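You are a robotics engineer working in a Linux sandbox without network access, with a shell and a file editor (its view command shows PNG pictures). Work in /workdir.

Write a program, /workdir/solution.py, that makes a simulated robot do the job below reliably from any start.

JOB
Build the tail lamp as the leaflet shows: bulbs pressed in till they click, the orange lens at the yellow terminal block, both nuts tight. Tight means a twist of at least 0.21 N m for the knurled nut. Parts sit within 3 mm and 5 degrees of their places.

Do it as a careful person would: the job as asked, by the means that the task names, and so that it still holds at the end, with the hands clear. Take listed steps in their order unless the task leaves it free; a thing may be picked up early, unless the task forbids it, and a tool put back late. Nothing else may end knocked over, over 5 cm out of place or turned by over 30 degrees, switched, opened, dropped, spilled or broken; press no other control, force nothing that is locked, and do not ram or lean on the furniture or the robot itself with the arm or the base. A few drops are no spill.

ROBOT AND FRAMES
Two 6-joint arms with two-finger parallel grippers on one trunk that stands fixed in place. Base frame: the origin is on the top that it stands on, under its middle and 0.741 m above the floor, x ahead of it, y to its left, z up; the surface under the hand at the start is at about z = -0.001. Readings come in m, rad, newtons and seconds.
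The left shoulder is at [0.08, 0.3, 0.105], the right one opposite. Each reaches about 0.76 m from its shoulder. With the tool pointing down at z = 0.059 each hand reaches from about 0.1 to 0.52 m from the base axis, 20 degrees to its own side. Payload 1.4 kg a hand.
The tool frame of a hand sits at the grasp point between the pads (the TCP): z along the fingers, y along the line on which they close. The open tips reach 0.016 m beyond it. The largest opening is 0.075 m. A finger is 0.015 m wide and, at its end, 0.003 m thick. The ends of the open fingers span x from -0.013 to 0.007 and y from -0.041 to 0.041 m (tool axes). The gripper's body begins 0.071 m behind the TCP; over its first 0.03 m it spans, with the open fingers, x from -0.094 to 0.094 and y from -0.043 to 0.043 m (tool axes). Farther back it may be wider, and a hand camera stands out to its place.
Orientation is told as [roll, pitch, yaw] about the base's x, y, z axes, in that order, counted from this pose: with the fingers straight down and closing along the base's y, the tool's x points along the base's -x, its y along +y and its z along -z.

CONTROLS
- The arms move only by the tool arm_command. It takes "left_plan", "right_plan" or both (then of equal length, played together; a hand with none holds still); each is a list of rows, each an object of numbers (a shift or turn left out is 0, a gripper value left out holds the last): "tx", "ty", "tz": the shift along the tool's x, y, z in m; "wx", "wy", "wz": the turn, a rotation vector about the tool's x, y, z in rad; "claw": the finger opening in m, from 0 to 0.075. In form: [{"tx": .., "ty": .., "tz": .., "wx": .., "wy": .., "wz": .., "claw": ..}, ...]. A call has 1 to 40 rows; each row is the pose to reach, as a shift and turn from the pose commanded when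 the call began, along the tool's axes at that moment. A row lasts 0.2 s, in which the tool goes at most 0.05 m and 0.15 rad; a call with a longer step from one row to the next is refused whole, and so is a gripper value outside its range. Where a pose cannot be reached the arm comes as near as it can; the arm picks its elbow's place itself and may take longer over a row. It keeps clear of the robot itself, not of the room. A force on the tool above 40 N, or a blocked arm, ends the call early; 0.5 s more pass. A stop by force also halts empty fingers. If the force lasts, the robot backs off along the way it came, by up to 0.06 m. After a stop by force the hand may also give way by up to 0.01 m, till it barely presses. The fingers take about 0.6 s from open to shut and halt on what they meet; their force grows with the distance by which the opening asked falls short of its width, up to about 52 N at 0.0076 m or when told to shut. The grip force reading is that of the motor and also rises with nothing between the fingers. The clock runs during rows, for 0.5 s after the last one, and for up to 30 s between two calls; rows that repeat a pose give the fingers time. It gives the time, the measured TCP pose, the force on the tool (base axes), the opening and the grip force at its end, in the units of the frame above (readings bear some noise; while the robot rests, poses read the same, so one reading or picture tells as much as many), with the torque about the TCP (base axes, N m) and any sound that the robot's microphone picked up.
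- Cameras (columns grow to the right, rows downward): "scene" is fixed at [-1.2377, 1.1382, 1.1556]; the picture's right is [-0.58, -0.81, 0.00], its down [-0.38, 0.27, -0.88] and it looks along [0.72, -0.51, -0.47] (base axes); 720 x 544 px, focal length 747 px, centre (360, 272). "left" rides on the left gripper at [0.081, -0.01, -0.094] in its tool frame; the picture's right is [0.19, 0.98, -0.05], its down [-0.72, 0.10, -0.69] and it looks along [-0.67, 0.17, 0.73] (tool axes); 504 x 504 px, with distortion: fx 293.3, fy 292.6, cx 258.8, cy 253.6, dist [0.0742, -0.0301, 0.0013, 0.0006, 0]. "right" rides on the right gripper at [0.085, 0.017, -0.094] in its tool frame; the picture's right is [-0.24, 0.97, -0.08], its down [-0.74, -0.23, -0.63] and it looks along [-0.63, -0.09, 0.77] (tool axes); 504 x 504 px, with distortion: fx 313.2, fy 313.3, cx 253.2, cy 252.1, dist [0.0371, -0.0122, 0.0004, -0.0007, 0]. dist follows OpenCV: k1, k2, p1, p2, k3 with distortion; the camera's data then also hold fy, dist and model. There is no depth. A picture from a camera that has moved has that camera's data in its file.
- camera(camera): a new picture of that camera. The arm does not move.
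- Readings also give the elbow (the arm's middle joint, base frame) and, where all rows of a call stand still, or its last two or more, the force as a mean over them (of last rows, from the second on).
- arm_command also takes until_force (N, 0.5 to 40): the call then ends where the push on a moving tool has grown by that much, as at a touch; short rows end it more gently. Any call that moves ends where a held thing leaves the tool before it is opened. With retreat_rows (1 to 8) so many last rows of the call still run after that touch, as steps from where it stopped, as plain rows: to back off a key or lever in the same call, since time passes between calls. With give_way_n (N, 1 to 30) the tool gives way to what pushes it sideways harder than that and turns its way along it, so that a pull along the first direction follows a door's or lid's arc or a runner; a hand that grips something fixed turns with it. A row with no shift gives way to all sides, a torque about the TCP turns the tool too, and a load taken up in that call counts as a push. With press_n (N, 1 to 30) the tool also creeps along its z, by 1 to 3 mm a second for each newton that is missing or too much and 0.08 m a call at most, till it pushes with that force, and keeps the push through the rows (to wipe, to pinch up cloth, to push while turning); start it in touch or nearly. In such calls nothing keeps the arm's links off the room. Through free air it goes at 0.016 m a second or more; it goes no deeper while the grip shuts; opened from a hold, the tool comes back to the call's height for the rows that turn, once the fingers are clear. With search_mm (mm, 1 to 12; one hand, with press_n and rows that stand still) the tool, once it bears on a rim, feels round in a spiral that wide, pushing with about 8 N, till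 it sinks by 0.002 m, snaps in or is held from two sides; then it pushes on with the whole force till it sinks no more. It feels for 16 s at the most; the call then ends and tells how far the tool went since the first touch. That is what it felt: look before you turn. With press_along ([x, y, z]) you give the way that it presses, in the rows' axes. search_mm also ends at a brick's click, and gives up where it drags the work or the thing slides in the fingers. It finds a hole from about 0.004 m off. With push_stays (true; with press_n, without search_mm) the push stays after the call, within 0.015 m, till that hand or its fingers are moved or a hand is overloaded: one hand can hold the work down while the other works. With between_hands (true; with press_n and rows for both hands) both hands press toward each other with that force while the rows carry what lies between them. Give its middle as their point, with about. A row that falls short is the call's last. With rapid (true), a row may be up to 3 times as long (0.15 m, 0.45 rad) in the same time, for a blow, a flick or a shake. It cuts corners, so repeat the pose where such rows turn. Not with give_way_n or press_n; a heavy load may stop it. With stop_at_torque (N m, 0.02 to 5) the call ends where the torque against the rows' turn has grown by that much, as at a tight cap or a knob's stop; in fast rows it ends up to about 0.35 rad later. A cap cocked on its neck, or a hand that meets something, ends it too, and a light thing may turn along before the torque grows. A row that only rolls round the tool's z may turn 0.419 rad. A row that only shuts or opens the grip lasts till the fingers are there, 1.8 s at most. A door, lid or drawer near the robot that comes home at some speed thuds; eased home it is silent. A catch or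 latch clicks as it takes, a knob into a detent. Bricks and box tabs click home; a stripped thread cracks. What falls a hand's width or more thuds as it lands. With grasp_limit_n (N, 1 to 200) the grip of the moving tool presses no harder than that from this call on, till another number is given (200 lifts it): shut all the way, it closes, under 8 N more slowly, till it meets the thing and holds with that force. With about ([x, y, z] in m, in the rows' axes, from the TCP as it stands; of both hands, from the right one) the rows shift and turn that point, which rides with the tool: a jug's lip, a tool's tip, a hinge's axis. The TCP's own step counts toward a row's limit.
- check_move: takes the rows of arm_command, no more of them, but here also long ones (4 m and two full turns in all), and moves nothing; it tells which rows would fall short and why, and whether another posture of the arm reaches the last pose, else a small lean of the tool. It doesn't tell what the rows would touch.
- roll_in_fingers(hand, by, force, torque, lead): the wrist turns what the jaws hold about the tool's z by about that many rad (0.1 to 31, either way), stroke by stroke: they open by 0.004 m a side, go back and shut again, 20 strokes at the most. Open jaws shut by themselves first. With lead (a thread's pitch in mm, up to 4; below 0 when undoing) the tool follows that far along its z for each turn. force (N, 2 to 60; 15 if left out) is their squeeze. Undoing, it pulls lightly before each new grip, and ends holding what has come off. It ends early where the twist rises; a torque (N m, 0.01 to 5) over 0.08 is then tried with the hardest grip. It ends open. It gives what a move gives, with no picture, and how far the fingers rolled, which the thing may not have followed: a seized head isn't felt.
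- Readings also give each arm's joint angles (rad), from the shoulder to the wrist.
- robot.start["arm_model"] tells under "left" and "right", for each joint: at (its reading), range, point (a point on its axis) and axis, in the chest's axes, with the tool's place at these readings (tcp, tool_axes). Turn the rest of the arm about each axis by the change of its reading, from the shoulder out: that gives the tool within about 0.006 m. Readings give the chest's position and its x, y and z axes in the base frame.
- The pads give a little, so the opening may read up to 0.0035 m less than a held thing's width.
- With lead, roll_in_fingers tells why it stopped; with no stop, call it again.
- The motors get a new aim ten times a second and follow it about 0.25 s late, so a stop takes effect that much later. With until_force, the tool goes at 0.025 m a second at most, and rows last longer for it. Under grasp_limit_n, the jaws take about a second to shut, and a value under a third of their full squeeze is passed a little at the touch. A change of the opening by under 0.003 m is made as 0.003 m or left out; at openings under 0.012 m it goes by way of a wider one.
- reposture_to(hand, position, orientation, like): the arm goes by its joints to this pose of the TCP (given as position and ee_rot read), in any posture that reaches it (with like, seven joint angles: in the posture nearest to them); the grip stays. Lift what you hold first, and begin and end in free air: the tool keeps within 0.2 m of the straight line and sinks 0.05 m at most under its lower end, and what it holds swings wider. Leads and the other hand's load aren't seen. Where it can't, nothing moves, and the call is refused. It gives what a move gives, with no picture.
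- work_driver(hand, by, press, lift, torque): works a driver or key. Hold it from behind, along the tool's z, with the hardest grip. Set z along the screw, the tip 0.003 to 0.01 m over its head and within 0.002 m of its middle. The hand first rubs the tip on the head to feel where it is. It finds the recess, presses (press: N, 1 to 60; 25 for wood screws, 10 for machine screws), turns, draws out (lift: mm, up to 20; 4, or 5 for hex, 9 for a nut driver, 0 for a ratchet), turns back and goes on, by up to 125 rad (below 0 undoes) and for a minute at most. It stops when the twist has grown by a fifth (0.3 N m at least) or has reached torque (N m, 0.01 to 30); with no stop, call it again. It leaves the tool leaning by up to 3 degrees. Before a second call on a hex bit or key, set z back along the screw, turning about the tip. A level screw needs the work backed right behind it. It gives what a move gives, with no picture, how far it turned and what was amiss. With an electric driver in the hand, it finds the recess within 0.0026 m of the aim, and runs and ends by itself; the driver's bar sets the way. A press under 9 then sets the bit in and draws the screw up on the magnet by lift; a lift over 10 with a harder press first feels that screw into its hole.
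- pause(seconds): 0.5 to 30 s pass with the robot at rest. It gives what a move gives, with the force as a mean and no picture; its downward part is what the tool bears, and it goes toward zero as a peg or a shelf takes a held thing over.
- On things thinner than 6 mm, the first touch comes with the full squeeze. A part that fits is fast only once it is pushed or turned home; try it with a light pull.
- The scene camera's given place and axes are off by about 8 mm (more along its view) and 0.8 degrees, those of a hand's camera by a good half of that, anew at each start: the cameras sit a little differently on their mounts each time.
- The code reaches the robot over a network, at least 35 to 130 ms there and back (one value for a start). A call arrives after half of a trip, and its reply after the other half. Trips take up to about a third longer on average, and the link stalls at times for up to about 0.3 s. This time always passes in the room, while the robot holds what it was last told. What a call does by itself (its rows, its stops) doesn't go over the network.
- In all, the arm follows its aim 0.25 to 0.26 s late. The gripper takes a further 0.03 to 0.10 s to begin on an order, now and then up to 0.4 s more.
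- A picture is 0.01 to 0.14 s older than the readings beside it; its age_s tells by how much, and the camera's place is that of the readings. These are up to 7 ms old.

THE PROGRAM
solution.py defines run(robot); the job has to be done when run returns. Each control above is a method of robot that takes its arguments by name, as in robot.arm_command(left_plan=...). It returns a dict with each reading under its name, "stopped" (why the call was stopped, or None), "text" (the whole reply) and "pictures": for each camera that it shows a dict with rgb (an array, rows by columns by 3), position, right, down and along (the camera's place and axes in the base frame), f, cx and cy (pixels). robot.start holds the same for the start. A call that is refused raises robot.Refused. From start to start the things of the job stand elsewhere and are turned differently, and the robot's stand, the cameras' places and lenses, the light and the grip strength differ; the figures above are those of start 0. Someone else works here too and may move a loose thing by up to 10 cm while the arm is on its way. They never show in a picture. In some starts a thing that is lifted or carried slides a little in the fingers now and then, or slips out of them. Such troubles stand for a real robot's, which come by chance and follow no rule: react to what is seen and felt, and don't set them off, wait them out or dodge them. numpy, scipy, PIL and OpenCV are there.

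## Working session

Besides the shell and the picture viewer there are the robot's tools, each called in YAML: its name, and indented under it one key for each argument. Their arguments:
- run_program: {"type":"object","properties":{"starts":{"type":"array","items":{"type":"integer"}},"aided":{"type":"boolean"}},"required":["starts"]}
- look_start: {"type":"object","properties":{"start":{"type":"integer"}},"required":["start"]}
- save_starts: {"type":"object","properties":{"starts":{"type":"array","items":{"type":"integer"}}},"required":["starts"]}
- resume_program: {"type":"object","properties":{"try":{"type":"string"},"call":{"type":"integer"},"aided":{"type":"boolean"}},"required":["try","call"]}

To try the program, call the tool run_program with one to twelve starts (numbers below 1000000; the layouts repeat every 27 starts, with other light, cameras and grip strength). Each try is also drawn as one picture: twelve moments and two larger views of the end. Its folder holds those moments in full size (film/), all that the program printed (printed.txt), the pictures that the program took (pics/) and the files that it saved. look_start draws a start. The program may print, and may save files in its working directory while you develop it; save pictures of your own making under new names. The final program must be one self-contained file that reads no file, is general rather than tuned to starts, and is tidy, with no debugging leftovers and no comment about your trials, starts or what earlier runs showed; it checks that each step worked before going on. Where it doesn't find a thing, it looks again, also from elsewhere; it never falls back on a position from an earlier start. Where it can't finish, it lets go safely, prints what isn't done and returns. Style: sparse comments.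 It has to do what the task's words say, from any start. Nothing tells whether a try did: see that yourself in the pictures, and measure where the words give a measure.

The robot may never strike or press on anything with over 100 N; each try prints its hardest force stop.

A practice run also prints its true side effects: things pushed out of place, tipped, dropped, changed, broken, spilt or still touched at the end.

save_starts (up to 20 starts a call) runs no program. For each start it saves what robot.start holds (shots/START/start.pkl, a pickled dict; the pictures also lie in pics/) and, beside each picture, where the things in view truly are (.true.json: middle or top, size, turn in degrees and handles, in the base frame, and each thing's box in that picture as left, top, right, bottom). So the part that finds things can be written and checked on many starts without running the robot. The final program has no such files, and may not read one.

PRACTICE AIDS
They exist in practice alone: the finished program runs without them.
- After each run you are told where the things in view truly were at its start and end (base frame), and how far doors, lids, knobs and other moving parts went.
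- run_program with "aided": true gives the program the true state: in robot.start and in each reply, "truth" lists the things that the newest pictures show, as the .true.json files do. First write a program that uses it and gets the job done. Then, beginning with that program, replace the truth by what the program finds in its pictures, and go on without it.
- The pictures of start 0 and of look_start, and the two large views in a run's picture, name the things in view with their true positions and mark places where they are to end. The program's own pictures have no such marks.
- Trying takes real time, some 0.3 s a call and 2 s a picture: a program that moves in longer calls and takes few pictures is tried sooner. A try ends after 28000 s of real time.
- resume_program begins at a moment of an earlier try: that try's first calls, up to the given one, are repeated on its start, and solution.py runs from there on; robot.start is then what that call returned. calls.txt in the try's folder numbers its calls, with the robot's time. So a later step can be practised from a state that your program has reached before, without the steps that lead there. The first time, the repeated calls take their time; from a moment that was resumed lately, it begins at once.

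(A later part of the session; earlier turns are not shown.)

```bash
cd /workdir; cat src/h_job.py; cat src/f_survey.py
```

```text
# ---------------------------------------------------------------- fitting one part

# Heights of a part's underside above the housing's foot, in mm: seated, on the rim of its entry, and safely past that.
SEAT = {'reflector': 25, 'bulb': 14, 'gasket': 29, 'lens': 28.5, 'bezel': 38, 'nut': 42.8}
RIM = {'reflector': 56, 'bulb': 25, 'gasket': 56, 'lens': 35, 'bezel': 59, 'nut': 56}
ENTERED = {'reflector': 53, 'bulb': 19.5, 'gasket': 53, 'lens': 31, 'bezel': 53, 'nut': 52}
ABOVE = {**dict.fromkeys(PLATES, 100), 'bulb': 50, 'lens': 66, 'nut': 70}
OVERTRAVEL = {'lens': 0.01, 'bulb': 0.01, 'nut': 0.008, **dict.fromkeys(PLATES, 0.016)}
LEAN = {'bulb': 20, 'nut': 0, 'lens': 35, **dict.fromkeys(PLATES, 35)}  # degrees between hand and part at the seat
MOST_LEAD = np.array([0.002, 0.002, 0, 0, 0, 0.015])
TURN_STEP, PITCH = np.pi / 24, 1.0  # rad, mm
TIGHT = 0.21 + 0.1  # N m, with a margin for the noise in the wrist's reading


class Fitting:
    """One step of the leaflet: a part of that name goes into its seat, x mm along the housing."""

    def __init__(self, cell, name, x):
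        self.cell, self.hands, self.survey = cell, Hands(cell), Survey(cell)
        self.name, self.kind, self.x = name, name.split()[-1], x
        self.arm = self.thing = None
        self.attempts, self.felt_home, self.idle_twists = 0, False, [0.1, 0.1]

    def seat(self, thing=None, height=None):
        """The seat in the housing's frame, or a pose at that height over it, turned as near as may be to the thing."""
        R = np.eye(3) if thing is None else (inv(self.cell.housing.T) @ thing.T)[:3, :3]
        R = about(Z, np.pi * (R[0, 0] < 0)) if self.kind in PLATES else swing(R[:, 2], Z) @ R
        return pose(np.array([self.x, 0, height or SEAT[self.kind]]) * self.cell.k, R)

    @property
    def goal(self):
        return self.cell.housing.T @ self.seat()

    @property
    def lift(self):
        return (ABOVE[self.kind] - SEAT[self.kind] - 6) * self.cell.k

    def place_of(self, thing):
        """How far the part is off the seat's axis, and how high its underside is at its lowest and highest, in mm."""
        P = self.cell.housing.local(thing.at(feet(self.kind)))
        off = P - put(self.seat(thing), feet(self.kind) * thing.k) / thing.k
        return norm(off[:, :2], axis=1).max(), P[:, 2].min(), P[:, 2].max()

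    def has_entered(self, thing):
        off, _, high = self.place_of(thing)
        return off < 6 and high < ENTERED[self.kind]

    def is_seated(self, thing, leeway=1.8):
        off, low, high = self.place_of(thing)
        return off < 2.5 and max(high - SEAT[self.kind], SEAT[self.kind] - low) < leeway

    def attempt(self):
        loose = self.find()
        finish = {'bulb': self.click_in, 'nut': self.screw_on}
        if self.kind not in finish and self.is_seated(loose[0]):
            self.thing = loose[0]
            return self.verify()
        self.take(loose)
        if not self.has_entered(self.thing):
            self.hands.lift(self.arm)
            self.hands.check_hold(self.arm, self.cell.photo(self.arm))
            self.bring()
            self.enter()
        finish.get(self.kind, self.lay_in)()
        self.verify()

    def find(self):
        """The loose parts that may serve; one that is already in the seat's entry goes before all others."""
        over_seat = shifted(self.goal, np.outer([0, 3, 6, 12], Z) * MM)
        loose = [thing for thing in self.survey.gather(self.name, over_seat) if thing.seat is None]
        if not loose:
            raise Setback(f'the {self.name} was not found')
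        x, y, _ = self.cell.housing.local(loose[0].pivot)
        if self.kind in PLATES and abs(x) < 160 and 25 < abs(y) < 72:
            self.hands.drag(self.cell.left, loose[0], self.cell.housing.T[:3, 1] * (np.sign(y) * 92 - y) * MM)
            raise Lost(loose[0], 'had fallen against the housing')
        return [thing for thing in loose if self.has_entered(thing)] or loose

    def take(self, loose):
        """Grips a part so that it can go into its seat; if need be, it is first set down in a handier way."""
        for _ in range(4):
            self.arm, self.thing, plan, ready = self.choose(loose)
            self.hands.grasp(self.arm, self.thing, plan)
            if ready:
                return
            self.hands.lift(self.arm)
            if self.thing.axis[2] < -0.5:
                self.hands.hand_over(self.arm)
                self.arm = self.arm.other
            self.hands.set_down(self.arm)
            loose = [self.thing]
            if between(self.thing.axis, Z) > 0.2:
                self.cell.forget(self.thing)
                loose = self.find()
        raise Lost(self.thing, 'cannot be gripped in a way that suits its seat')

    def choose(self, loose):
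        """The arm, the part and the grip to use, and whether that grip serves at the seat."""
        cell, hands, bulb = self.cell, self.hands, self.kind == 'bulb'
        places = hands.resting_places(cell.left, loose[0])
        aims = [(LEAN[self.kind], [self.goal], 0, self.lift), (60 if bulb else 35, places)]
        if self.kind in SLANT:
            aims += [(90, places, SLANT[self.kind]), (180,)]
        elif bulb:
            aims += [(100,)]
        arms = cell.arms[::-1] if self.kind in PLATES else cell.arms
        choosy = bulb or all(thing.fallen for thing in loose)
        for limit, arm, aim in itertools.product([11] * choosy + [np.inf], arms, aims):
            cell.park(arm.other)
            plans = {thing: hands.plan(arm, thing, thing.T, *aim) for thing in loose}
            thing = min(plans, key=lambda thing: plans[thing][0])
            if plans[thing][0] < limit:
                return arm, thing, plans[thing], aim is aims[0] and (bulb or not thing.fallen)
        raise Lost(loose[0], 'cannot be gripped as it lies')

    def bring(self):
        cell, arm = self.cell, self.arm
        cost, poses, _ = self.hands.postures(arm, self.thing, shifted(self.goal, 0.003 * Z), arm.grip[None], self.lift)
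        if np.isinf(cost[0]):
            raise Setback(f'the {self.name} cannot be set in as it is held')
        descent = arm.joints_for(shifted(poses[0] @ inv(arm.grip), np.outer([self.lift + 0.003, -0.003], Z)))
        cell.travel(arm, descent[0])
        self.watch(0.18, descent[1:])

    def watch(self, distance, postures):
        """Takes the other hand's camera to where it sees the seat, clear of the postures that this arm will take."""
        cell, other = self.cell, self.arm.other
        points = put(shifted(self.goal, 0.6 * self.lift * Z), np.vstack([feet(self.kind), ring(35, 0, 4)]) * cell.k)
        azimuth = np.arctan2(*(other.base - points.mean(0))[1::-1])
        self.arm.ahead = postures
        vantages = cell.vantages(other, points, bearing(azimuth, 0.9), distance, ignore=cell.things)
        self.arm.ahead = []
        if len(vantages):
            cell.travel(other, vantages, 0.075)

    def move_to(self, height, beyond=0.0, lead=np.zeros(6)):
        """Moves the part to that height on the seat's axis; if the aim lies beyond it, it may bear on something."""
        T = self.cell.housing.T @ self.seat(self.thing, height)
        tool = shifted(twist(lead, T[:3, 3]) @ T @ inv(self.arm.grip), -beyond * Z)
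        self.arm.glide(tool, 0.02 if beyond else 0.03, free=not beyond)

    def enter(self):
        """Lowers the part into its entry; where it lands on the rim, lifts it and aims off against the miss."""
        arm, thing, rim, lead = self.arm, self.thing, RIM[self.kind], np.zeros(6)
        for _ in range(16):
            self.check_lenses(self.hands.observe(arm))
            off, low, _ = self.place_of(thing)
            if off > 25:
                self.bring()
            elif off > 4 and low < rim + 2:
                arm.rise(0.02)
            elif off > 4 or low > rim + 35:
                self.move_to(np.clip(low, rim + 12, rim + 24))
            else:
                self.move_to(rim + 5, 0, lead)
                self.move_to(rim, OVERTRAVEL[self.kind], lead)
                if self.kind == 'bulb':
                    arm.press(-6 * Z, thing.pivot)
                else:
                    self.hands.observe(arm)
                if self.has_entered(thing):
                    return
                miss = twist_of(thing.T @ inv(self.cell.housing.T @ self.seat(thing, rim)), thing.T[:3, 3])
                lead = np.clip(lead - 0.5 * miss, -MOST_LEAD, MOST_LEAD)
                self.move_to(rim + 14)
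        raise Setback(f'the {self.name} does not go in')

    def check_lenses(self, views):
        """Till the bezel is on, the lenses lie loose and may be knocked off."""
        for lens in [part for part in self.cell.lamp if part.kind == 'lens' and self.kind != 'nut']:
            share, count = support(lens, views, self.cell.things)
            if count > 40 and share < 0.25:
                raise Lost(lens, 'is no longer in its seat')

    def lay_in(self):
        """Lowers the part to its seat; where it hangs on something, shifts it this way and that."""
        for shift in np.vstack([0 * Z, ring(0.003, 0, 4), ring(0.005, 0, 6)]):
            lead = np.r_[shift, 0, 0, 0]
            if shift.any():
                self.move_to(np.mean(self.place_of(self.thing)[1:]) + 1, 0.001, lead)
            self.move_to(SEAT[self.kind], 0.003, lead)
            if self.place_of(self.thing)[2] < SEAT[self.kind] + 6:
                break
        self.hands.release(self.arm)

    def click_in(self):
        """Presses harder and harder till the bulb clicks; if it stays silent, its height has to show that it is home."""
        arm = self.arm
        pressed = all(arm.clicked or arm.press(-force * Z, self.thing.pivot) for force in (8, 13, 18, 23, 28))
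        tool = arm.tool
        self.hands.release(arm)
        self.felt_home |= arm.clicked
        if not pressed:
            self.cell.failed_grips.append(tool)
            raise Lost(self.thing, 'could not be pressed home')

    def arc(self):
        """The hand's poses, seen from the nut, along the longest free clockwise turn about it."""
        cell, arm = self.cell, self.arm
        tools = pose(R=about(Z, np.arange(0, 6.28, TURN_STEP))) @ inv(grips(self.thing, 0)[0][0])
        q = arm.joints_for(self.thing.T @ tools)
        order = np.argsort(-q[:, 5] * arm.axes[5, 2])
        free = (arm.leeway(q) > 0.08) & (cell.clearance(arm, q, arm.gap, [self.thing], cell.table) > 0.003)
        longest = max(np.split(order, np.flatnonzero(~free[order])), key=len)[1:]
        if len(longest) < 5:
            raise Setback('there is no room to turn the nut')
        return tools[longest]

    def screw_on(self):
        cell, arm, nut = self.cell, self.arm, self.thing
        self.hands.release(arm)
        cell.park(arm.other)
        start = np.mean(self.place_of(nut)[1:])
        nut.T = cell.housing.T @ self.seat(height=start)
        arc, gap = self.arc(), arm.gap
        advance = PITCH * (len(arc) - 1) * TURN_STEP / (2 * np.pi)
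        cell.travel(arm, arm.joints_for(shifted(nut.T @ arc[0], 0.025 * Z)))
        cell.anchor([cell.photo(arm)])
        for height in np.arange(start, SEAT['nut'] - 5, -advance):
            nut.T = cell.housing.T @ self.seat(height=max(height, SEAT['nut']))
            tools = nut.T @ arc
            arm.glide(tools[0], 0.03)
            arm.settle(tools[0], [PAD], ROUGH, 3)
            stroke = arm.joints_for(tools)
            self.felt_home = self.turn_nut(stroke[1:], height - advance < SEAT['nut'] + 0.3)
            if self.felt_home:
                self.hands.let_go(arm, gap)
                return self.watch(0.18, [])
            arm.fingers(gap)
            arm.trace(stroke[-2::-1])
        raise Lost(nut, 'does not get tight')

    def turn_nut(self, stroke, near):
        """Turns with a light grip or, near the seat, firmly and step by step; tells whether the nut is tight."""
        arm, idle, twists = self.arm, np.median(self.idle_twists), [0]
        near = near or self.idle_twists[-1] > idle + 0.08
        arm.fingers(0, 200 if near else 18)
        for part in stroke[:, None] if near else [stroke]:
            if abs(arm.gap + 0.0015 - WIDTH['nut'] * self.cell.k) > 0.003 or not arm.trace(part, free=False):
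                raise Lost(self.thing, 'has slipped from the fingers')
            (twists if near else self.idle_twists).append(arm.moment[2])
            if np.mean(twists[-2:]) > idle + TIGHT:
                return True
        return False

    def verify(self):
        """Checks with both cameras that the part is in its seat; from then on it counts as part of the lamp."""
        cell, thing = self.cell, self.thing
        views = [cell.photo(arm) for arm in cell.arms]
        thing.seat = self.seat(thing)
        thing.ride(cell.housing)
        cell.anchor(views)
        share = track(thing, views, cell.things, spread(0.0002, 0.002, 0.015, 0.003), draws=400, count=2)
        enough, leeway = (0.35, 4.5) if self.felt_home else (0.45, 1.8)
        if share < enough or not self.is_seated(thing, leeway):
            raise Lost(thing, 'does not sit in its place')


# ---------------------------------------------------------------- the job

class Job:
    STEPS = ([('reflector', 0)] + [('bulb', x) for x in SOCKETS] + [('gasket', 0)] + list(zip(LENSES, SOCKETS))
             + [('bezel', 0)] + [('nut', x) for x in STUDS])
    ATTEMPTS = 12

    def __init__(self, robot):
        self.cell = Cell(robot)
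        self.hands = Hands(self.cell)
        self.fittings = [Fitting(self.cell, *step) for step in self.STEPS]

    @property
    def undone(self):
        return [fitting for fitting in self.fittings if fitting.thing not in self.cell.lamp]

    def prepare(self):
        calibration = Calibration(self.cell)
        calibration.run()
        Survey(self.cell).run([view for view, *_ in calibration.sightings])

    def work(self):
        troubled = False
        while self.undone:
            fitting = self.undone[0]
            fitting.attempts += 1
            if fitting.attempts > self.ATTEMPTS:
                raise Setback('too many attempts failed')
            try:
                if troubled:
                    self.recover()
                fitting.attempt()
                troubled = False
            except (Setback, self.cell.robot.Refused) as setback:
                print(f'Setback: {setback}.')
                self.cell.forget(getattr(setback, 'thing', None))
                troubled = True

    def recover(self):
        """Gets both hands empty and up in free air; what they held has to be found again."""
        cell = self.cell
        for arm in cell.arms:
            thing = arm.held
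            if self.hands.holds(arm):
                arm.relax()
                if cell.clearance(arm, arm.q[None], arm.gap, floor=cell.table)[0] < 0.005:
                    self.hands.lift(arm)
                cell.park(arm.other)
                self.hands.set_down(arm)
            elif arm.tool[2, 3] < cell.floor + 0.05:
                self.hands.let_go(arm, arm.gap + 0.008)
            arm.held = None
            cell.forget(thing)

    def withdraw(self):
        for arm in self.cell.arms[::-1] * 2:
            try:
                self.recover()
                self.cell.park(arm)
            except (Setback, self.cell.robot.Refused) as reason:
                print(f'While withdrawing: {reason}.')


def run(robot):
    job = Job(robot)
    try:
        job.prepare()
        job.work()
    except (Setback, robot.Refused) as reason:
        print(f'Stopped: {reason}.')
    job.withdraw()
    missing = ', '.join(fitting.name for fitting in job.undone)
    print(f'Not fitted: {missing}.' if missing else 'The tail lamp is built.')
# ---------------------------------------------------------------- finding the parts

def patches(z):
    return grid((-95, -84, -28, 28, 84, 95), (-19, 19), (z,))


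MARKS = {**{f'{tint} lens': [(tint, ring(11, 27))] for tint in ('orange', 'red', 'white')},
         'nut': [('brass', ring(8, 16.3))], 'bulb': [('white', ring(8.5, 34))],
         'reflector': [], 'gasket': [('cork', patches(6.2))], 'bezel': [('black', patches(5))]}
LENSES = ('orange lens', 'red lens', 'white lens')
SMALL_PARTS = {**dict.fromkeys(LENSES, 1), 'bulb': 3, 'nut': 2}


def roughness(bulb, views, scene):
    """How much fine detail the pictures show where the bulb's plain glass should be."""
    disc, detail = np.vstack([ring(r, 0, 2 * r) for r in (2, 4, 6, 8)]) * bulb.k, [0]
    for view in (view for view in views if between(bulb.axis, view.eye - bulb.pivot) < 1.75):
        P = bulb.pivot + disc @ swing(Z, view.eye - bulb.pivot).T
        grey = view.colours(view.project(P)[:, None] + np.vstack([0 * Z, ring(1.5, 0, 4)])[:, :2]).mean(-1)
        grey = grey[view.sees(P) & unhidden(view, P, [other for other in scene if other is not bulb])]
        detail += list(np.abs(grey[:, 0] - grey[:, 1:].mean(1)) / np.sqrt(grey[:, 0] + 8))
    return np.mean(detail)


def credit(thing, views, scene):
    """From 0 to 1, how well outline and colours bear the thing out."""
    P, good = agreement(thing, views, scene)
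    share, count = good.sum() / (len(good) + 4), len(good)
    if thing.kind in PLATES:
        x, y, _ = thing.local(P).T
        features = [good[(np.digitize(x, (-90, -28, 28, 90)) == i) & (np.abs(y) < 27)] for i in range(5)]
        shares = [feature.mean() for feature in features if len(feature) > 7]
        share = (share + min(shares)) / 2 + 0.05 if len(shares) > 2 else 0
    if thing.kind == 'bulb':
        share *= np.clip(1.3 - 1.6 * roughness(thing, views, scene), 0, 1)
    for tint, P in MARKS[thing.name]:
        if thing.fallen and thing.kind != 'bulb':
            shares, counts = tint_share(tint, thing.pivot + ring(0.35, 0.6) * thing.reach, views, scene)
        else:
            shares, counts = tint_share(tint, thing.at(P), views, scene + [thing])
        share *= min(1, (shares @ counts + 1) / (counts.sum() + 1) / 0.6)
    return share * min(1, count / 25)


class Survey:
    def __init__(self, cell):
        self.cell = cell

    def run(self, views):
        cell = self.cell
        self.find_block(views)
        self.find_leaflet([view for view in views if view.arm is cell.right])
        cell.add('holders', cell.board.T)
        self.find_plates(PLATES, cell.board.at([505, 10, 10]))
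        cell.park(cell.right)
        views = [view for view in views if view.arm is cell.left]
        views += [self.glance(cell.left, cell.board.at([x, y, 10]))
                  for x, y in ((130, 80), (-30, 110), (-160, 110), (-190, -40))]
        for name, count in SMALL_PARTS.items():
            self.search(name, self.places(cell.board.at([0, 30, 0]), (0.2, 0.28)), views, count)
        cell.floor = cell.board.T[2, 3] + 0.04
        for name in MARKS:
            with suppress(Setback):
                self.gather(name, [])

    def find_plates(self, names, middle):
        cell, missing = self.cell, list(names)
        for azimuth, x, y in ((3.1, 0, 0), (-1.5, 0.04, 0), (1.5, -0.04, 0), (0, 0.08, 0.05), (3.1, 0, -0.08),
                              (-1.5, 0, 0.1), (3.1, 0.12, 0), (1.5, -0.08, 0)):
            view = self.glance(cell.right, middle + [x, y, 0], bearing(azimuth, 0.3), 0.3, 0.12)
            missing = [name for name in missing if not self.search(name, self.places(middle, (0.18, 0.12)), [view])]
            if not missing:
                break

    def glance(self, arm, point, toward=Z, distance=0.23, size=0.06):
        cell = self.cell
        view = cell.look(arm, point + ring(size, 0, 6), toward, distance, loose=0.45)
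        cell.anchor([view])
        return view

    def find_block(self, views):
        """Turns the housing's frame so that the terminal block is at its negative end."""
        housing, spots = self.cell.housing, BLOCK + grid((-10, 0, 10), (-4, 2), (0,))
        here, there = (tint_share('brass', housing.at(spots * [s, s, 1]), views, [housing])[0].mean() for s in (1, -1))
        if abs(here - there) < 0.2:
            raise Setback('the yellow terminal block was not found')
        if there > here:
            housing.T = housing.T @ pose(R=about(Z, np.pi))
        housing.seat = housing.T
        self.cell.add('block', housing.T).ride(housing).seat = np.eye(4)

    def find_leaflet(self, views):
        cell = self.cell
        leaflet, others = Thing('leaflet', np.eye(4), MM), [cell.housing]
        places = cell.board.at(grid(np.arange(0, 400, 4), np.arange(135, 300, 4), (2 - BOARD,)))
        turns = about(Z, np.radians(range(-6, 7, 2))) @ cell.board.T[:3, :3] @ about(X, LEAFLET_LEAN)
        guesses = scan(leaflet, places, turns, views, others, 2.5, tile=0.2)
        if best_fit(leaflet, best_of(guesses, 4), views, others, spread(0.004, 0.002, 0.01, 0.02)) > 0.35:
            cell.leaflet.T = leaflet.T

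    def places(self, middle, half, step=0.003):
        P = middle + grid(*(np.arange(-h, h, step) for h in half), (0,))
        P[:, 2] = self.cell.ground(P)
        return P

    def proposals(self, name, places, views):
        cell, kind = self.cell, name.split()[-1]
        probe = Thing('glass' if kind == 'bulb' else kind, np.eye(4), cell.k)
        tint, mark = ('white', 0 * Z) if kind == 'bulb' else (MARKS[name][0][0], MARKS[name][0][1][0] * cell.k)
        if kind == 'bulb':
            places = np.vstack([places + z * cell.k * Z for z in (GLASS_R, 18, GLASS)])
        for other in cell.things:
            places = places[other.distance(places + probe.pivot) > 0.003]
        shares, counts = tint_share(tint, places + mark, views, cell.things)
        places = places[shares >= 0.5]
        if not len(places):
            return []
        scores = sweep(probe, places, views, cell.things, 2.5)
        count, foot = (12, GLASS * cell.k * Z) if kind == 'bulb' else (6, 0 * Z)
        return [pose(places[i] - foot) for i in peaks(places, scores, 0.014, count) if scores[i] > 0.08]

    def plate_proposals(self, name, places, views):
        """One view finds a plate on its rack; two find it wherever it has fallen."""
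        cell = self.cell
        yaws, heights = (range(-90, 90, 3), (-4, 10, 26)) if len(views) > 1 else (range(-24, 25, 3), (10,))
        places = np.unique(np.round(places / 0.006) * [0.006, 0.006, 0], axis=0)
        places = np.vstack([places + cell.board.at(z * Z) * Z for z in heights])
        turns = about(Z, np.radians(yaws)) @ cell.board.T[:3, :3]
        scores, poses = map(np.array, zip(*scan(Thing(name, np.eye(4), cell.k), places, turns, views, [], 4, 0.15)))
        return poses[peaks(put(poses, np.outer([-0.1, 0.1], X))[..., :2].reshape(-1, 4), scores, 0.03, 5)]

    def examine(self, thing, views):
        """Fits a proposed thing to the views, in whichever way it lies."""
        scene, T = self.cell.things, thing.T
        if thing.kind in PLATES:
            if track(thing, views, scene, spread(0.003, 0.004, 0.04, 0.025), draws=600, count=2) < 0.7 and views[1:]:
                track(thing, views, scene, spread(0.004, 0.01, 0.14, 0.025), draws=4000, count=3)
        elif thing.kind == 'bulb':
            glass = Thing('glass', pose(thing.pivot), thing.k)
            if best_fit(glass, [glass.T], views, scene, spread(0.003, 0.004, 0, 0)) < 0.35:
                return 0
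            thing.T = shifted(glass.T, -GLASS * thing.k * Z)
            starts = orient_bulb(thing, self.stable_axes(glass.pivot), views, scene)
            best_fit(thing, starts, views, scene, spread(0.003, 0.004, 0.12, 0.12))
        elif 0.25 < best_fit(thing, [T], views, scene, spread(0.003, 0.004, 0.04, 0)) < 0.72:
            places = T[:3, 3] + grid(*[np.arange(-12, 13, 1.5)] * 2, np.arange(-6, 7, 2)) * MM
            leaning = scan(thing, places, turn(ring(0.24, 0)), views, [], 1.5, tile=1)
            starts = [thing.T] + best_of(leaning, 2) + self.falls(thing, views)
            best_fit(thing, starts, views, scene, spread(0.003, 0.004, 0.1, 0.1))
        return credit(thing, views, scene) * len(views) / (len(views) + 0.3)

    def falls(self, thing, views):
        """The likeliest poses in which the thing may lie fallen over near where it is; one view cannot tell."""
        places, starts = self.places(thing.pivot, [thing.reach] * 2, 0.0015), []
        for tilt in RESTS[thing.kind] if len(views) > 1 else ():
            guesses = []
            for T in pose(R=about(Z, np.radians(range(0, 360, 15 if tilt < 180 else 360)))) @ thing.tipped(tilt):
                guesses += scan(thing, places + T[:3, 3], [T[:3, :3]], views, [], 1.5, tile=1)
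            starts += best_of(guesses, 2)
        return starts

    def stable_axes(self, glass):
        """The axes that a bulb with its glass there can have: it stands upright unless the glass rests on something."""
        cell = self.cell
        room = min(glass[2] - cell.table, *(thing.distance(glass) for thing in cell.things))
        in_socket = norm(cell.housing.local(glass) - grid(SOCKETS, (0,), (43,)), axis=1).min() < 6
        high = glass[2] - cell.ground(glass[None])[0] > (GLASS - 4) * cell.k
        if in_socket or (high and room > (GLASS_R + 3.5) * cell.k):
            return [Z]
        axes = unit(np.vstack([ring(1, z, 20) for z in (0.7, 0.18, -0.18)]))
        ends = glass - GLASS * cell.k * axes
        return axes[ends[:, 2] > np.minimum(cell.ground(ends) + 0.002, glass[2])]

    def is_known(self, thing):
        return any(other.kind == thing.kind and other.distance(thing.pivot) < 0.006 for other in self.cell.things)

    def search(self, name, places, views, wanted=1, guesses=()):
        """Adds up to so many things of that name that the views show at the places."""
        cell, found, taken = self.cell, [], []
        for T in [*guesses, *(self.plate_proposals if name in PLATES else self.proposals)(name, places, views)]:
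            thing = Thing(name.split()[-1], T, cell.k, name)
            near = sorted((v for v in views if v.sees(T[:3, 3])), key=lambda v: norm(v.eye - T[:3, 3]))[:6]
            if near:
                merit = self.examine(thing, near)
                expected = any(norm((thing.T - guess)[:3, 3]) < 0.004 for guess in guesses)
                found.append((merit + 0.06 * expected, thing))
        for merit, thing in sorted(found, key=lambda entry: -entry[0]):
            if len(taken) < wanted and merit > 0.55 and not self.is_known(thing):
                taken.append(thing)
                cell.things.append(thing)
                cell.racks.setdefault(name, thing.T)
        return taken

    def gather(self, name, guesses):
        """All parts of that name; those whose place is not known are looked for."""
        known = [thing for thing in self.cell.things if thing.name == name]
        for _ in range(len(known), SMALL_PARTS.get(name, 1)):
            known += self.hunt(name, guesses)
        return known

    def hunt(self, name, guesses):
        """Looks for a missing part, first where it was seen last, then all over the table."""
        cell = self.cell
        guesses = [cell.last_seen.get(name, cell.board.T), *guesses]
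        last = guesses[0][:3, 3]
        spots = cell.board.at(grid((-280, -120, 40, 200, 360, 520), (-70, 90), (0,)))
        for spot in [np.r_[last[:2], spots[0, 2]], *sorted(spots, key=lambda spot: norm(spot - last))]:
            arm = cell.left if spot[1] > -0.03 else cell.right
            cell.park(arm.other)
            azimuth = np.arctan2(*(arm.base - spot)[1::-1]) + RNG.uniform(-0.5, 0.5)
            views = [self.glance(arm, spot, bearing(azimuth + side, 0.4), 0.25) for side in (-1, 1)]
            found = self.search(name, self.places(spot, (0.16, 0.16)), views, 1, guesses)
            if found:
                break
        return found
```

```bash
cd /workdir; cat src/d_vision.py; cat dev/dbg.py; cat dev/lib.py; ls runs/060_start244 | head -100
```

```text
# ---------------------------------------------------------------- pictures

def greenness(rgb):
    return np.log((rgb[..., 1] + 10) / (rgb[..., 0] + 10))


def looks(tint, rgb):
    r, g, b = np.moveaxis(rgb, -1, 0)
    value = rgb.max(-1)
    saturation, warmth = 1 - (rgb.min(-1) + 1) / (value + 1), (g - b) / np.maximum(r - b, 1)
    return {'white': (saturation < 0.3) & (value > 80),
            'red': (r == value) & (saturation > 0.45) & (warmth < 0.22),
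            'orange': (saturation > 0.45) & (warmth > 0.25) & (warmth < 0.9),
            'brass': (saturation > 0.3) & (warmth > 0.3) & (warmth < 1.4),
            'cork': (saturation > 0.3) & (warmth > 0.2) & (warmth < 0.9) & (value > 75),
            'black': (saturation < 0.3) | (value < 75)}[tint]


class View:
    """One picture with its camera. T takes camera coordinates to the base frame."""
    BINS = 8

    def __init__(self, picture):
        self.rgb = np.ascontiguousarray(picture['rgb'])
        self.focal = np.array([picture['f'], picture.get('fy', picture['f'])])
        self.centre = np.array([picture['cx'], picture['cy']]) - 0.5
        self.distortion = [float(v) for v in picture.get('dist', np.zeros(5))]
        axes = np.column_stack([picture['right'], picture['down'], picture['along']])
        self.T = pose(picture['position'], Rotation.from_matrix(axes).as_matrix())
        self.image = cv2.GaussianBlur(self.rgb.astype(np.float32), (0, 0), 0.7)
        self.free = np.zeros(self.rgb.shape[:2], np.uint8)
        self.free[3:-3, 3:-3] = 1
        self.maps, self.distances = {}, None

    @property
    def eye(self):
        return self.T[:3, 3]

    pivot = eye

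    def lens(self, C):
        depth = np.maximum(C[..., 2], 1e-3)
        x, y = C[..., 0] / depth, C[..., 1] / depth
        k1, k2, p1, p2, k3 = self.distortion
        r = np.minimum(x * x + y * y, 2.2)
        gain = 1 + r * (k1 + r * (k2 + r * k3)) + 2 * np.clip(p1 * y + p2 * x, -0.01, 0.01)
        return np.stack([x * gain + p2 * r, y * gain + p1 * r], -1) * self.focal + self.centre

    def project(self, P):
        return self.lens((P - self.eye) @ self.T[:3, :3])

    def cells(self, uv):
        rows, columns = self.free.shape
        return np.clip(uv[..., 1] + 0.5, 0, rows - 1).astype(int), np.clip(uv[..., 0] + 0.5, 0, columns - 1).astype(int)

    def sees(self, P):
        return (self.free[self.cells(self.project(P))] > 0) & ((P - self.eye) @ self.T[:3, 2] > 0.02)

    def colours(self, uv):
        uv = uv.astype(np.float32)
        flat = uv.reshape(-1, uv.shape[-2], 2)
        return cv2.remap(self.image, flat, None, cv2.INTER_LINEAR, borderMode=cv2.BORDER_REPLICATE).reshape(
            uv.shape[:-1] + (3,))

    def blank(self, P, margin):
        """Leaves out what the convex hull of the points covers."""
        P = P[(P - self.eye) @ self.T[:3, 2] > 0.02]
        if len(P) > 2:
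            hull = cv2.convexHull(np.clip(self.project(P), -3000, 3000).round().astype(np.int32))
            cv2.fillConvexPoly(self.free, hull, 0)
            cv2.polylines(self.free, [hull], True, 0, 2 * margin)

    def edge_distances(self):
        if self.distances is None:
            root = 16 * np.sqrt(cv2.GaussianBlur(self.image, (0, 0), 0.7) + 8)
            gx, gy = (cv2.Sobel(root, cv2.CV_32F, *order, scale=0.125) for order in ((1, 0), (0, 1)))
            xx, yy, xy = (cv2.transform(a * b, np.ones((1, 3))) for a, b in ((gx, gx), (gy, gy), (gx, gy)))
            normal, strength = 0.5 * np.arctan2(2 * xy, xx - yy), np.sqrt(xx + yy)
            floor = max(2.0, 3.0 * float(np.percentile(strength[::4, ::4], 30)))
            parts = [(20 * strength * f(normal)).astype(np.int16) for f in (np.cos, np.sin)]
            found = cv2.Canny(*parts, 20 * floor, 34 * floor, L2gradient=True) > 0
            slot = np.floor(normal / np.pi * self.BINS).astype(int) % self.BINS
            self.distances = np.array([np.minimum(8 * cv2.distanceTransform(
                np.uint8(~(found & ((slot == b) | (slot == (b - 1) % self.BINS)))), cv2.DIST_L2, 3), 255)
                for b in range(self.BINS)], np.uint8)
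        return self.distances

    def edge_map(self, blur):
        """For each edge direction: how near an edge is, less what chance would give round about."""
        if blur not in self.maps:
            table = (120 * np.exp(-0.5 * (np.arange(256) / 8 / blur) ** 2)).astype(np.uint8)
            size = int(16 + 10 * blur)
            near = [cv2.LUT(d, table) for d in self.edge_distances()]
            self.maps[blur] = np.array([m.view(np.int8) - cv2.blur(m, (size, size)).view(np.int8) for m in near])
        return self.maps[blur]

    def normals(self, P, tangent):
        uv = self.project(P)
        t = unit(self.project(P + 2e-4 * tangent) - uv)
        return uv, np.stack([-t[..., 1], t[..., 0]], -1)

    def evidence(self, uv, normal, blur):
        slot = np.round(np.arctan2(normal[..., 1], normal[..., 0]) / np.pi * self.BINS).astype(int) % self.BINS
        cells = self.cells(uv)
        return self.edge_map(blur)[(slot, *cells)] * self.free[cells] / 120

    def match(self, P, tangent, reach, green_inside=False):
        """The likeliest picture edge across each model point: its place, normal and weight."""
        uv, normal = self.normals(P, tangent)
        steps = np.arange(-reach - 1, reach + 1.01, 0.5)
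        across = uv[:, None] + normal[:, None] * steps[:, None]
        sideways = normal[:, None, ::-1] * [1, -1]
        profile = sum(self.colours(across + k * sideways) for k in (-1, 0, 1)) / 3
        slope = norm(profile[:, 2:] - profile[:, :-2], axis=2)
        slope *= 8 / np.sqrt(profile.mean((1, 2)) + 8)[:, None]
        inner = slope[:, 1:-1]
        merit = np.sqrt(inner) * np.exp(-0.8 * (steps[2:-2] / reach) ** 2)
        merit *= (inner >= slope[:, :-2]) & (inner > slope[:, 2:]) & (inner > 2)
        if green_inside:
            green = greenness(profile)
            merit *= green[:, :-4] - green[:, 4:] > 0.08
        best, rows = merit.argmax(1), np.arange(len(P))
        a, b, c = (slope[rows, best + i] for i in range(3))
        found = merit[rows, best] > 0
        shift = np.where(found, steps[best + 2] + 0.25 * (a - c) / np.minimum(a - 2 * b + c, -1e-6), 0)
        return uv + normal * shift[:, None], normal, found * np.minimum(b / 6, 1)


def unhidden(view, P, things):
    keep = np.ones(len(P), bool)
    if len(P):
        middle = P.mean(0)
        spread = norm(P - middle, axis=1).max()
        for thing in things:
            if to_segment(thing.pivot, view.eye, middle) < thing.reach + spread:
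                keep &= ~thing.hides(view.eye, P)
    return keep


def outline(thing, view, scene):
    """The edge points that the view shows, except where they graze something in front."""
    P, tangent = thing.edges(view.eye)
    keep = view.sees(P)
    P, tangent = P[keep], tangent[keep]
    aside = np.cross(tangent, P - view.eye)
    aside = 0.008 * aside + 0.002 * unit(aside)
    others = [other for other in scene if other is not thing and other.T[2, 3] > thing.T[2, 3] - 0.002]
    keep = unhidden(view, np.vstack([P + aside, P - aside]), others).reshape(2, -1).all(0)
    keep &= unhidden(view, P, [other for other in scene if other is not thing])
    return P[keep], tangent[keep]


def agreement(thing, views, scene):
    """The visible points of the thing's outline, and how far the pictures bear out each."""
    pieces = [(np.zeros((0, 3)), np.zeros(0))]
    for view in views:
        P, tangent = outline(thing, view, scene)
        if len(P):
            target, normal, weight = view.match(P, tangent, 2, thing.kind == 'board')
            near = np.abs(((view.project(P) - target) * normal).sum(1)) < 0.9
            if thing.kind == 'bulb':
                local = thing.local(P)
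                within = view.cells(view.project(thing.at(local * [0.65, 0.65, 0.7] + 2 * Z)))
                near &= looks('brass', view.image[within]) | (local[:, 2] > 16)
            pieces.append((P, np.minimum(1.5 * weight, 1) * near))
    return joined(pieces)


def support(thing, views, scene):
    """The share of the thing's visible outline that the pictures bear out, and its number of points."""
    good = agreement(thing, views, scene)[1]
    return good.sum() / (len(good) + 4), len(good)


def joint_support(things, views, scene):
    shares, counts = np.array([support(thing, views, scene) for thing in things]).T
    return shares @ counts / (counts.sum() + 10), counts.sum()


def tint_share(tint, P, views, scene):
    """For each point: the share of the views showing it in which it has that tint, and their number."""
    votes = counts = np.zeros(len(P))
    for view in views:
        shown = view.sees(P)
        shown[shown] = unhidden(view, P[shown], scene)
        votes, counts = votes + shown * looks(tint, view.image[view.cells(view.project(P))]), counts + shown
    return votes / np.maximum(counts, 1), counts


def spread(shift, rise, tilt, yaw):
    return np.diag([shift, shift, rise, tilt, tilt, yaw]) ** 2 + 1e-12 * np.eye(6)


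def fit(things, views, scene, doubts, reaches=(5, 3, 2, 1.5), noise=0.7):
    """Moves the things and cameras named in doubts, within their covariances, so that outlines meet edges.

    Returns the covariance that is left for each.
    """
    slots = {body: slice(6 * i, 6 * i + 6) for i, body in enumerate(doubts)}
    prior, moved = block_diag(*map(inv, doubts.values())), np.zeros(6 * len(slots))
    for stage, reach in enumerate(reaches):
        if stage % 2 == 0:
            outlines = [(thing, view, *outline(thing, view, scene)) for thing in things for view in views]
            outlines = [(thing, view, thing.local(P), T @ thing.T[:3, :3]) for thing, view, P, T in outlines if len(P)]
        matches = [view.match(thing.at(P), T @ thing.T[:3, :3].T, reach, thing.kind == 'board')
                   for thing, view, P, T in outlines]
        for _ in range(3):
            A, b = prior.copy(), -prior @ moved
            for (thing, view, local, _), (target, normal, weight) in zip(outlines, matches):
                P = thing.at(local)
                values = ((view.project(P + 1e-5 * np.eye(4, 3)[:, None]) - target) * normal).sum(-1)
                miss, slope = values[3], (values[:3] - values[3]).T / 1e-5
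                weight = weight / (1 + (miss / max(0.45, reach / 4)) ** 2) ** (1 + (reach <= 2)) / noise ** 2
                blocks = [(slots[body], sign * np.c_[slope, np.cross(P - body.pivot, slope)])
                          for body, sign in ((thing, 1), (thing.carrier, 1), (view, -1)) if body in slots]
                for rows, J in blocks:
                    b[rows] -= J.T @ (weight * miss)
                    for columns, K in blocks:
                        A[rows, columns] += J.T @ (weight[:, None] * K)
            step = np.linalg.solve(A, b)
            moved += step
            for body, slot in slots.items():
                body.T = twist(step[slot], body.pivot) @ body.T
    covariance = inv(A)
    return {body: covariance[slot, slot] for body, slot in slots.items()}


def rate(motions, outlines, blur):
    """How well the outlines would meet picture edges after each of the motions."""
    total = np.zeros(len(motions))
    for view, P, tangent in outlines:
        thin = len(P) // 90 + 1
        P, tangent = P[::thin], tangent[::thin]
        for first in range(0, len(motions), 2000):
            M = motions[first:first + 2000]
            uv, normal = view.normals(put(M, P), tangent @ np.swapaxes(M[:, :3, :3], 1, 2))
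            total[first:first + 2000] += thin * view.evidence(uv, normal, blur).sum(1)
    return total


def best_of(rated, count):
    return [entry for _, entry in sorted(rated, key=lambda pair: -pair[0])[:count]]


def peaks(places, scores, apart, count):
    order, chosen = np.argsort(-scores)[:4000], []
    while len(order) and len(chosen) < count:
        chosen.append(order[0])
        order = order[norm(places[order] - places[order[0]], axis=1) > apart]
    return chosen


def likely_motions(things, views, scene, doubt, pivot, draws=2500, count=5):
    """Random search for the common motions of the things that bring them onto picture edges."""
    outlines = []
    for view in views:
        P, tangent = joined([thing.edges(view.eye) for thing in things])
        uv = view.project(P)
        keep = (np.abs(uv - view.centre) < view.centre + 40).all(1)
        keep &= unhidden(view, P, scene)
        if keep.any():
            outlines.append((view, P[keep], tangent[keep]))
    root = np.linalg.cholesky(doubt)
    x = RNG.normal(size=(draws, 6)) @ root.T
    marks = things[0].pivot + things[0].reach * np.vstack([np.eye(3), -np.eye(3)])
    places = views[0].project(put(twist(x, pivot), marks)).reshape(draws, -1)
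    found = []
    for best in x[peaks(places, rate(twist(x, pivot), outlines, 4), 16, count)]:
        for size, blur in ((0.3, 4), (0.15, 4), (0.1, 1.5), (0.05, 1.5)):
            near = best + size * np.r_[np.zeros((1, 6)), RNG.normal(size=(120, 6))] @ root.T
            best = near[rate(twist(near, pivot), outlines, blur).argmax()]
        found.append(twist(best, pivot))
    return found


def best_fit(thing, starts, views, scene, doubt):
    """Fits the thing from each start, leaves it at the best result and returns its support."""
    results = []
    for thing.T in starts:
        fit([thing], views, scene, {thing: doubt})
        share, count = support(thing, views, scene)
        results.append(((share - 0.25) * count, share, thing.T))
    _, share, thing.T = max(results, key=lambda result: result[0])
    return share


def orient_bulb(bulb, axes, views, scene):
    """With the glass where it is: the likeliest poses among those with these axes, by the look of the brass base."""
    scene, start, glass, results = [other for other in scene if other is not bulb], bulb.T, bulb.pivot, []
    for axis in axes:
        bulb.T = pose(glass - GLASS * bulb.k * axis, swing(start[:3, 2], axis) @ start[:3, :3])
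        spots = bulb.at(grid((-3, 3), (-3, 3), (3, 7, 11)))
        shares, counts = tint_share('brass', spots, views, [Thing('glass', pose(glass), 1.15 * bulb.k)] + scene)
        edges = sum(view.evidence(*view.normals(*outline(bulb, view, scene)), 1.5).sum() for view in views)
        results.append(((shares @ counts + 2) / (counts.sum() + 4) * (edges + 1), bulb.T))
    bulb.T = start
    return best_of(results, 3)


def track(thing, views, scene, doubt, **search):
    others = [other for other in scene if other is not thing]
    motions = likely_motions([thing], views, others, doubt, thing.pivot, **search)
    return best_fit(thing, [thing.T] + [M @ thing.T for M in motions], views, scene, doubt)


def sweep(thing, places, views, scene, blur, tile=0.06):
    """How well the thing, turned as it is, would meet picture edges with its origin at each of the places."""
    scores, counts, start = np.zeros(len(places)), np.zeros(len(places)), thing.T
    tiles = np.floor(places[:, :2] / tile) @ [1000, 1]
    for key in np.unique(tiles):
        members = np.flatnonzero(tiles == key)
        middle = places[members].mean(0)
        thing.T = pose(middle, start[:3, :3])
        for view in views:
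            if not view.sees(places[members]).any() and thing.reach < tile:
                continue
            P, tangent = thing.edges(view.eye)
            thin = len(P) // (40 if thing.reach < 0.05 else 90) + 1
            P, normal = P[::thin], view.normals(P[::thin], tangent[::thin])[1]
            shown = members[unhidden(view, places[members] - middle + thing.pivot, scene)]
            uv = view.project(P + (places[shown] - middle)[:, None])
            scores[shown] += view.evidence(uv, normal, blur).sum(1) / len(P)
            counts[shown] += view.free[view.cells(uv)].mean(1)
    thing.T = start
    return scores / (counts + 0.7)


def scan(thing, places, turns, views, scene, blur, tile):
    """For each of the turns, the few places that suit the thing best, as pairs of score and pose."""
    start, guesses = thing.T, []
    for R in turns:
        thing.T = pose(R=R)
        scores = sweep(thing, places, views, scene, blur, tile)
        guesses += [(scores[i], pose(places[i], R)) for i in peaks(places[:, :2], scores, 0.022, 5)]
    thing.T = start
    return guesses



# ======== dev only
import pickle, time, os, sys, traceback
np.set_printoptions(suppress=True, linewidth=200, precision=2)
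def overlay(view, things, scene, scale=2, crop=None):
    im = cv2.resize(np.uint8(view.rgb[..., ::-1]), None, fx=scale, fy=scale, interpolation=cv2.INTER_CUBIC)
    im = (255 * (im / 255.) ** 0.8).astype(np.uint8)
    m = cv2.resize(view.free, None, fx=scale, fy=scale, interpolation=cv2.INTER_NEAREST)
    cv2.drawContours(im, cv2.findContours(m, cv2.RETR_LIST, cv2.CHAIN_APPROX_SIMPLE)[0], -1, (255, 255, 0), 1)
    for t in things:
        P, _ = outline(t, view, scene)
        col = {'housing': (0, 0, 255), 'board': (255, 0, 255), 'leaflet': (255, 0, 255)}.get(t.kind, (255, 60, 0) if t.reach < .05 else (0, 255, 0))
        for p in view.project(P): cv2.circle(im, tuple(np.round(((p + .5) * scale - .5) * 16).astype(int)), 16, col, -1, cv2.LINE_AA, 4)
    if crop is not None:
        c = np.clip(view.project(crop[0]), 0, 503) * scale
        im = cv2.getRectSubPix(im, (crop[1], crop[1]), (float(c[0]), float(c[1])))
    return im
def _vget(self):
    d = dict(self.__dict__); d['maps'] = {}; d['distances'] = None; d.pop('image'); d['free'] = np.packbits(d['free']); return d
def _vset(self, d):
    self.__dict__.update(d); self.image = cv2.GaussianBlur(self.rgb.astype(np.float32), (0, 0), 0.7); self.free = np.unpackbits(self.free).reshape(self.rgb.shape[:2])
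View.__getstate__, View.__setstate__ = _vget, _vset
class _P(pickle.Pickler):
    def persistent_id(self, o):
        if o is self.robot: return 'robot'
        if isinstance(o, type) and globals().get(o.__name__) is o and o.__module__ == View.__module__: return 'cls:' + o.__name__
class _U(pickle.Unpickler):
    def persistent_load(self, k): return self.robot if k == 'robot' else globals()[k[4:]]
def dump(obj, robot, name):
    with open(name, 'wb') as f:
        p = _P(f); p.robot = robot; p.dump(obj)
def load(name, robot=None):
    with open(name, 'rb') as f:
        u = _U(f); u.robot = robot; return u.load()
def say(*a):
    with open('log.txt', 'a') as f: f.write(' '.join(map(str, a)) + '\n')
def _tset(self, d):
    if 'T' in d: d['relative'] = d.pop('T'); d['carrier'] = None
    self.seat = None; self.__dict__.update(d); self.shape = SHAPES[self.kind]
Thing.__setstate__ = _tset
def _cset(self, d):
    self.__dict__.update(d); self.left.other, self.right.other = self.right, self.left
Cell.__setstate__ = _cset
import sys, subprocess, os
os.environ['OMP_NUM_THREADS']='1'
subprocess.run(['bash','-c','cat src/[a-h]_*.py dev/dbg.py > /tmp/lib0.py'],cwd='/workdir'); sys.path.insert(0,'/tmp')
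from lib0 import *
class R:
    class Refused(Exception): pass
    def check_move(self, **k): return {'text': 'ok'}
def get(run, name):
    r = R(); r.start = load(f'/workdir/runs/{run}/ck_survey.pkl', r)[2] if os.path.exists(f'/workdir/runs/{run}/ck_survey.pkl') else None
    out = load(f'/workdir/runs/{run}/{name}.pkl', r)
    c = out[0]; c.__dict__.setdefault('failed_grips', [])
    for a in c.arms: a.ahead = []; a.__dict__.setdefault('placed', False); a.at_rest = True
    for t in c.lamp:
        if t.seat is None and t.kind in ('housing', 'block'): t.seat = t.relative
    return out
def rel(cell, t):
    M = inv(cell.housing.T) @ t.T
    return f'{M[:3, 3] / cell.k} ax {np.degrees(M[:2, 2])} yaw {np.degrees(np.arctan2(M[1, 0], M[0, 0])):.2f}'
def ideal(cell):
    def send(self, aims, claw=None, **o):
        self.aim = np.array(aims[-1]); self.q = self.aim - self.bias
        if claw is not None: self.gap = claw
        if self.held: self.held.T = self.tool @ self.grip
        return True
    Arm.send = send
    Arm.trace = lambda self, path, claw=None, free=True, **o: self.send([path[-1] + self.bias], claw)
    Arm.fingers = lambda self, gap, force=0: setattr(self, 'gap', gap)
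calls.pkl
calls.txt
ck_144.pkl
ck_365.pkl
ck_390.pkl
ck_657.pkl
ck_696.pkl
d0122_grasp.pkl
d0144_hunt.pkl
d0149_grasp.pkl
d0164_grasp.pkl
d0186_hunt.pkl
d0197_hunt.pkl
d0208_hunt.pkl
d0219_hunt.pkl
d0230_hunt.pkl
d0241_hunt.pkl
d0252_hunt.pkl
d0263_hunt.pkl
d0267_grasp.pkl
d0283_grasp.pkl
d0304_hunt.pkl
d0308_grasp.pkl
d0323_grasp.pkl
d0342_grasp.pkl
d0365_hunt.pkl
d0369_grasp.pkl
d0390_hunt.pkl
d0396_grasp.pkl
d0411_grasp.pkl
d0431_hunt.pkl
d0439_hunt.pkl
d0447_hunt.pkl
d0458_hunt.pkl
d0469_hunt.pkl
d0480_hunt.pkl
d0491_hunt.pkl
d0502_hunt.pkl
d0513_hunt.pkl
d0524_hunt.pkl
d0535_hunt.pkl
d0539_grasp.pkl
d0553_grasp.pkl
d0572_hunt.pkl
d0580_hunt.pkl
d0588_hunt.pkl
d0596_hunt.pkl
d0607_hunt.pkl
d0618_hunt.pkl
d0629_hunt.pkl
d0636_grasp.pkl
d0657_hunt.pkl
d0661_grasp.pkl
d0672_grasp.pkl
d0696_hunt.pkl
d0700_grasp.pkl
d0719_grasp.pkl
d0739_hunt.pkl
d0744_grasp.pkl
d0760_grasp.pkl
d0779_hunt.pkl
d0784_grasp.pkl
d0791_check_hold.pkl
d0799_grasp.pkl
film
film.png
log.txt
o0122_grasp_red_lens.jpg
o0144_hunt_red_lens.jpg
o0149_grasp_red_lens.jpg
o0164_grasp_red_lens.jpg
o0186_hunt_red_lens.jpg
o0197_hunt_red_lens.jpg
o0208_hunt_red_lens.jpg
o0219_hunt_red_lens.jpg
o0230_hunt_red_lens.jpg
o0241_hunt_red_lens.jpg
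o0252_hunt_red_lens.jpg
o0263_hunt_red_lens.jpg
o0267_grasp_red_lens.jpg
o0283_grasp_red_lens.jpg
o0304_hunt_red_lens.jpg
o0308_grasp_red_lens.jpg
o0323_grasp_red_lens.jpg
o0342_grasp_nut.jpg
o0365_hunt_nut.jpg
o0369_grasp_nut.jpg
o0390_hunt_nut.jpg
o0396_grasp_nut.jpg
o0411_grasp_nut.jpg
o0431_hunt_nut.jpg
o0439_hunt_nut.jpg
o0447_hunt_nut.jpg
o0458_hunt_nut.jpg
o0469_hunt_nut.jpg
o0480_hunt_nut.jpg
o0491_hunt_nut.jpg
o0502_hunt_nut.jpg
o0513_hunt_nut.jpg
o0524_hunt_nut.jpg
```

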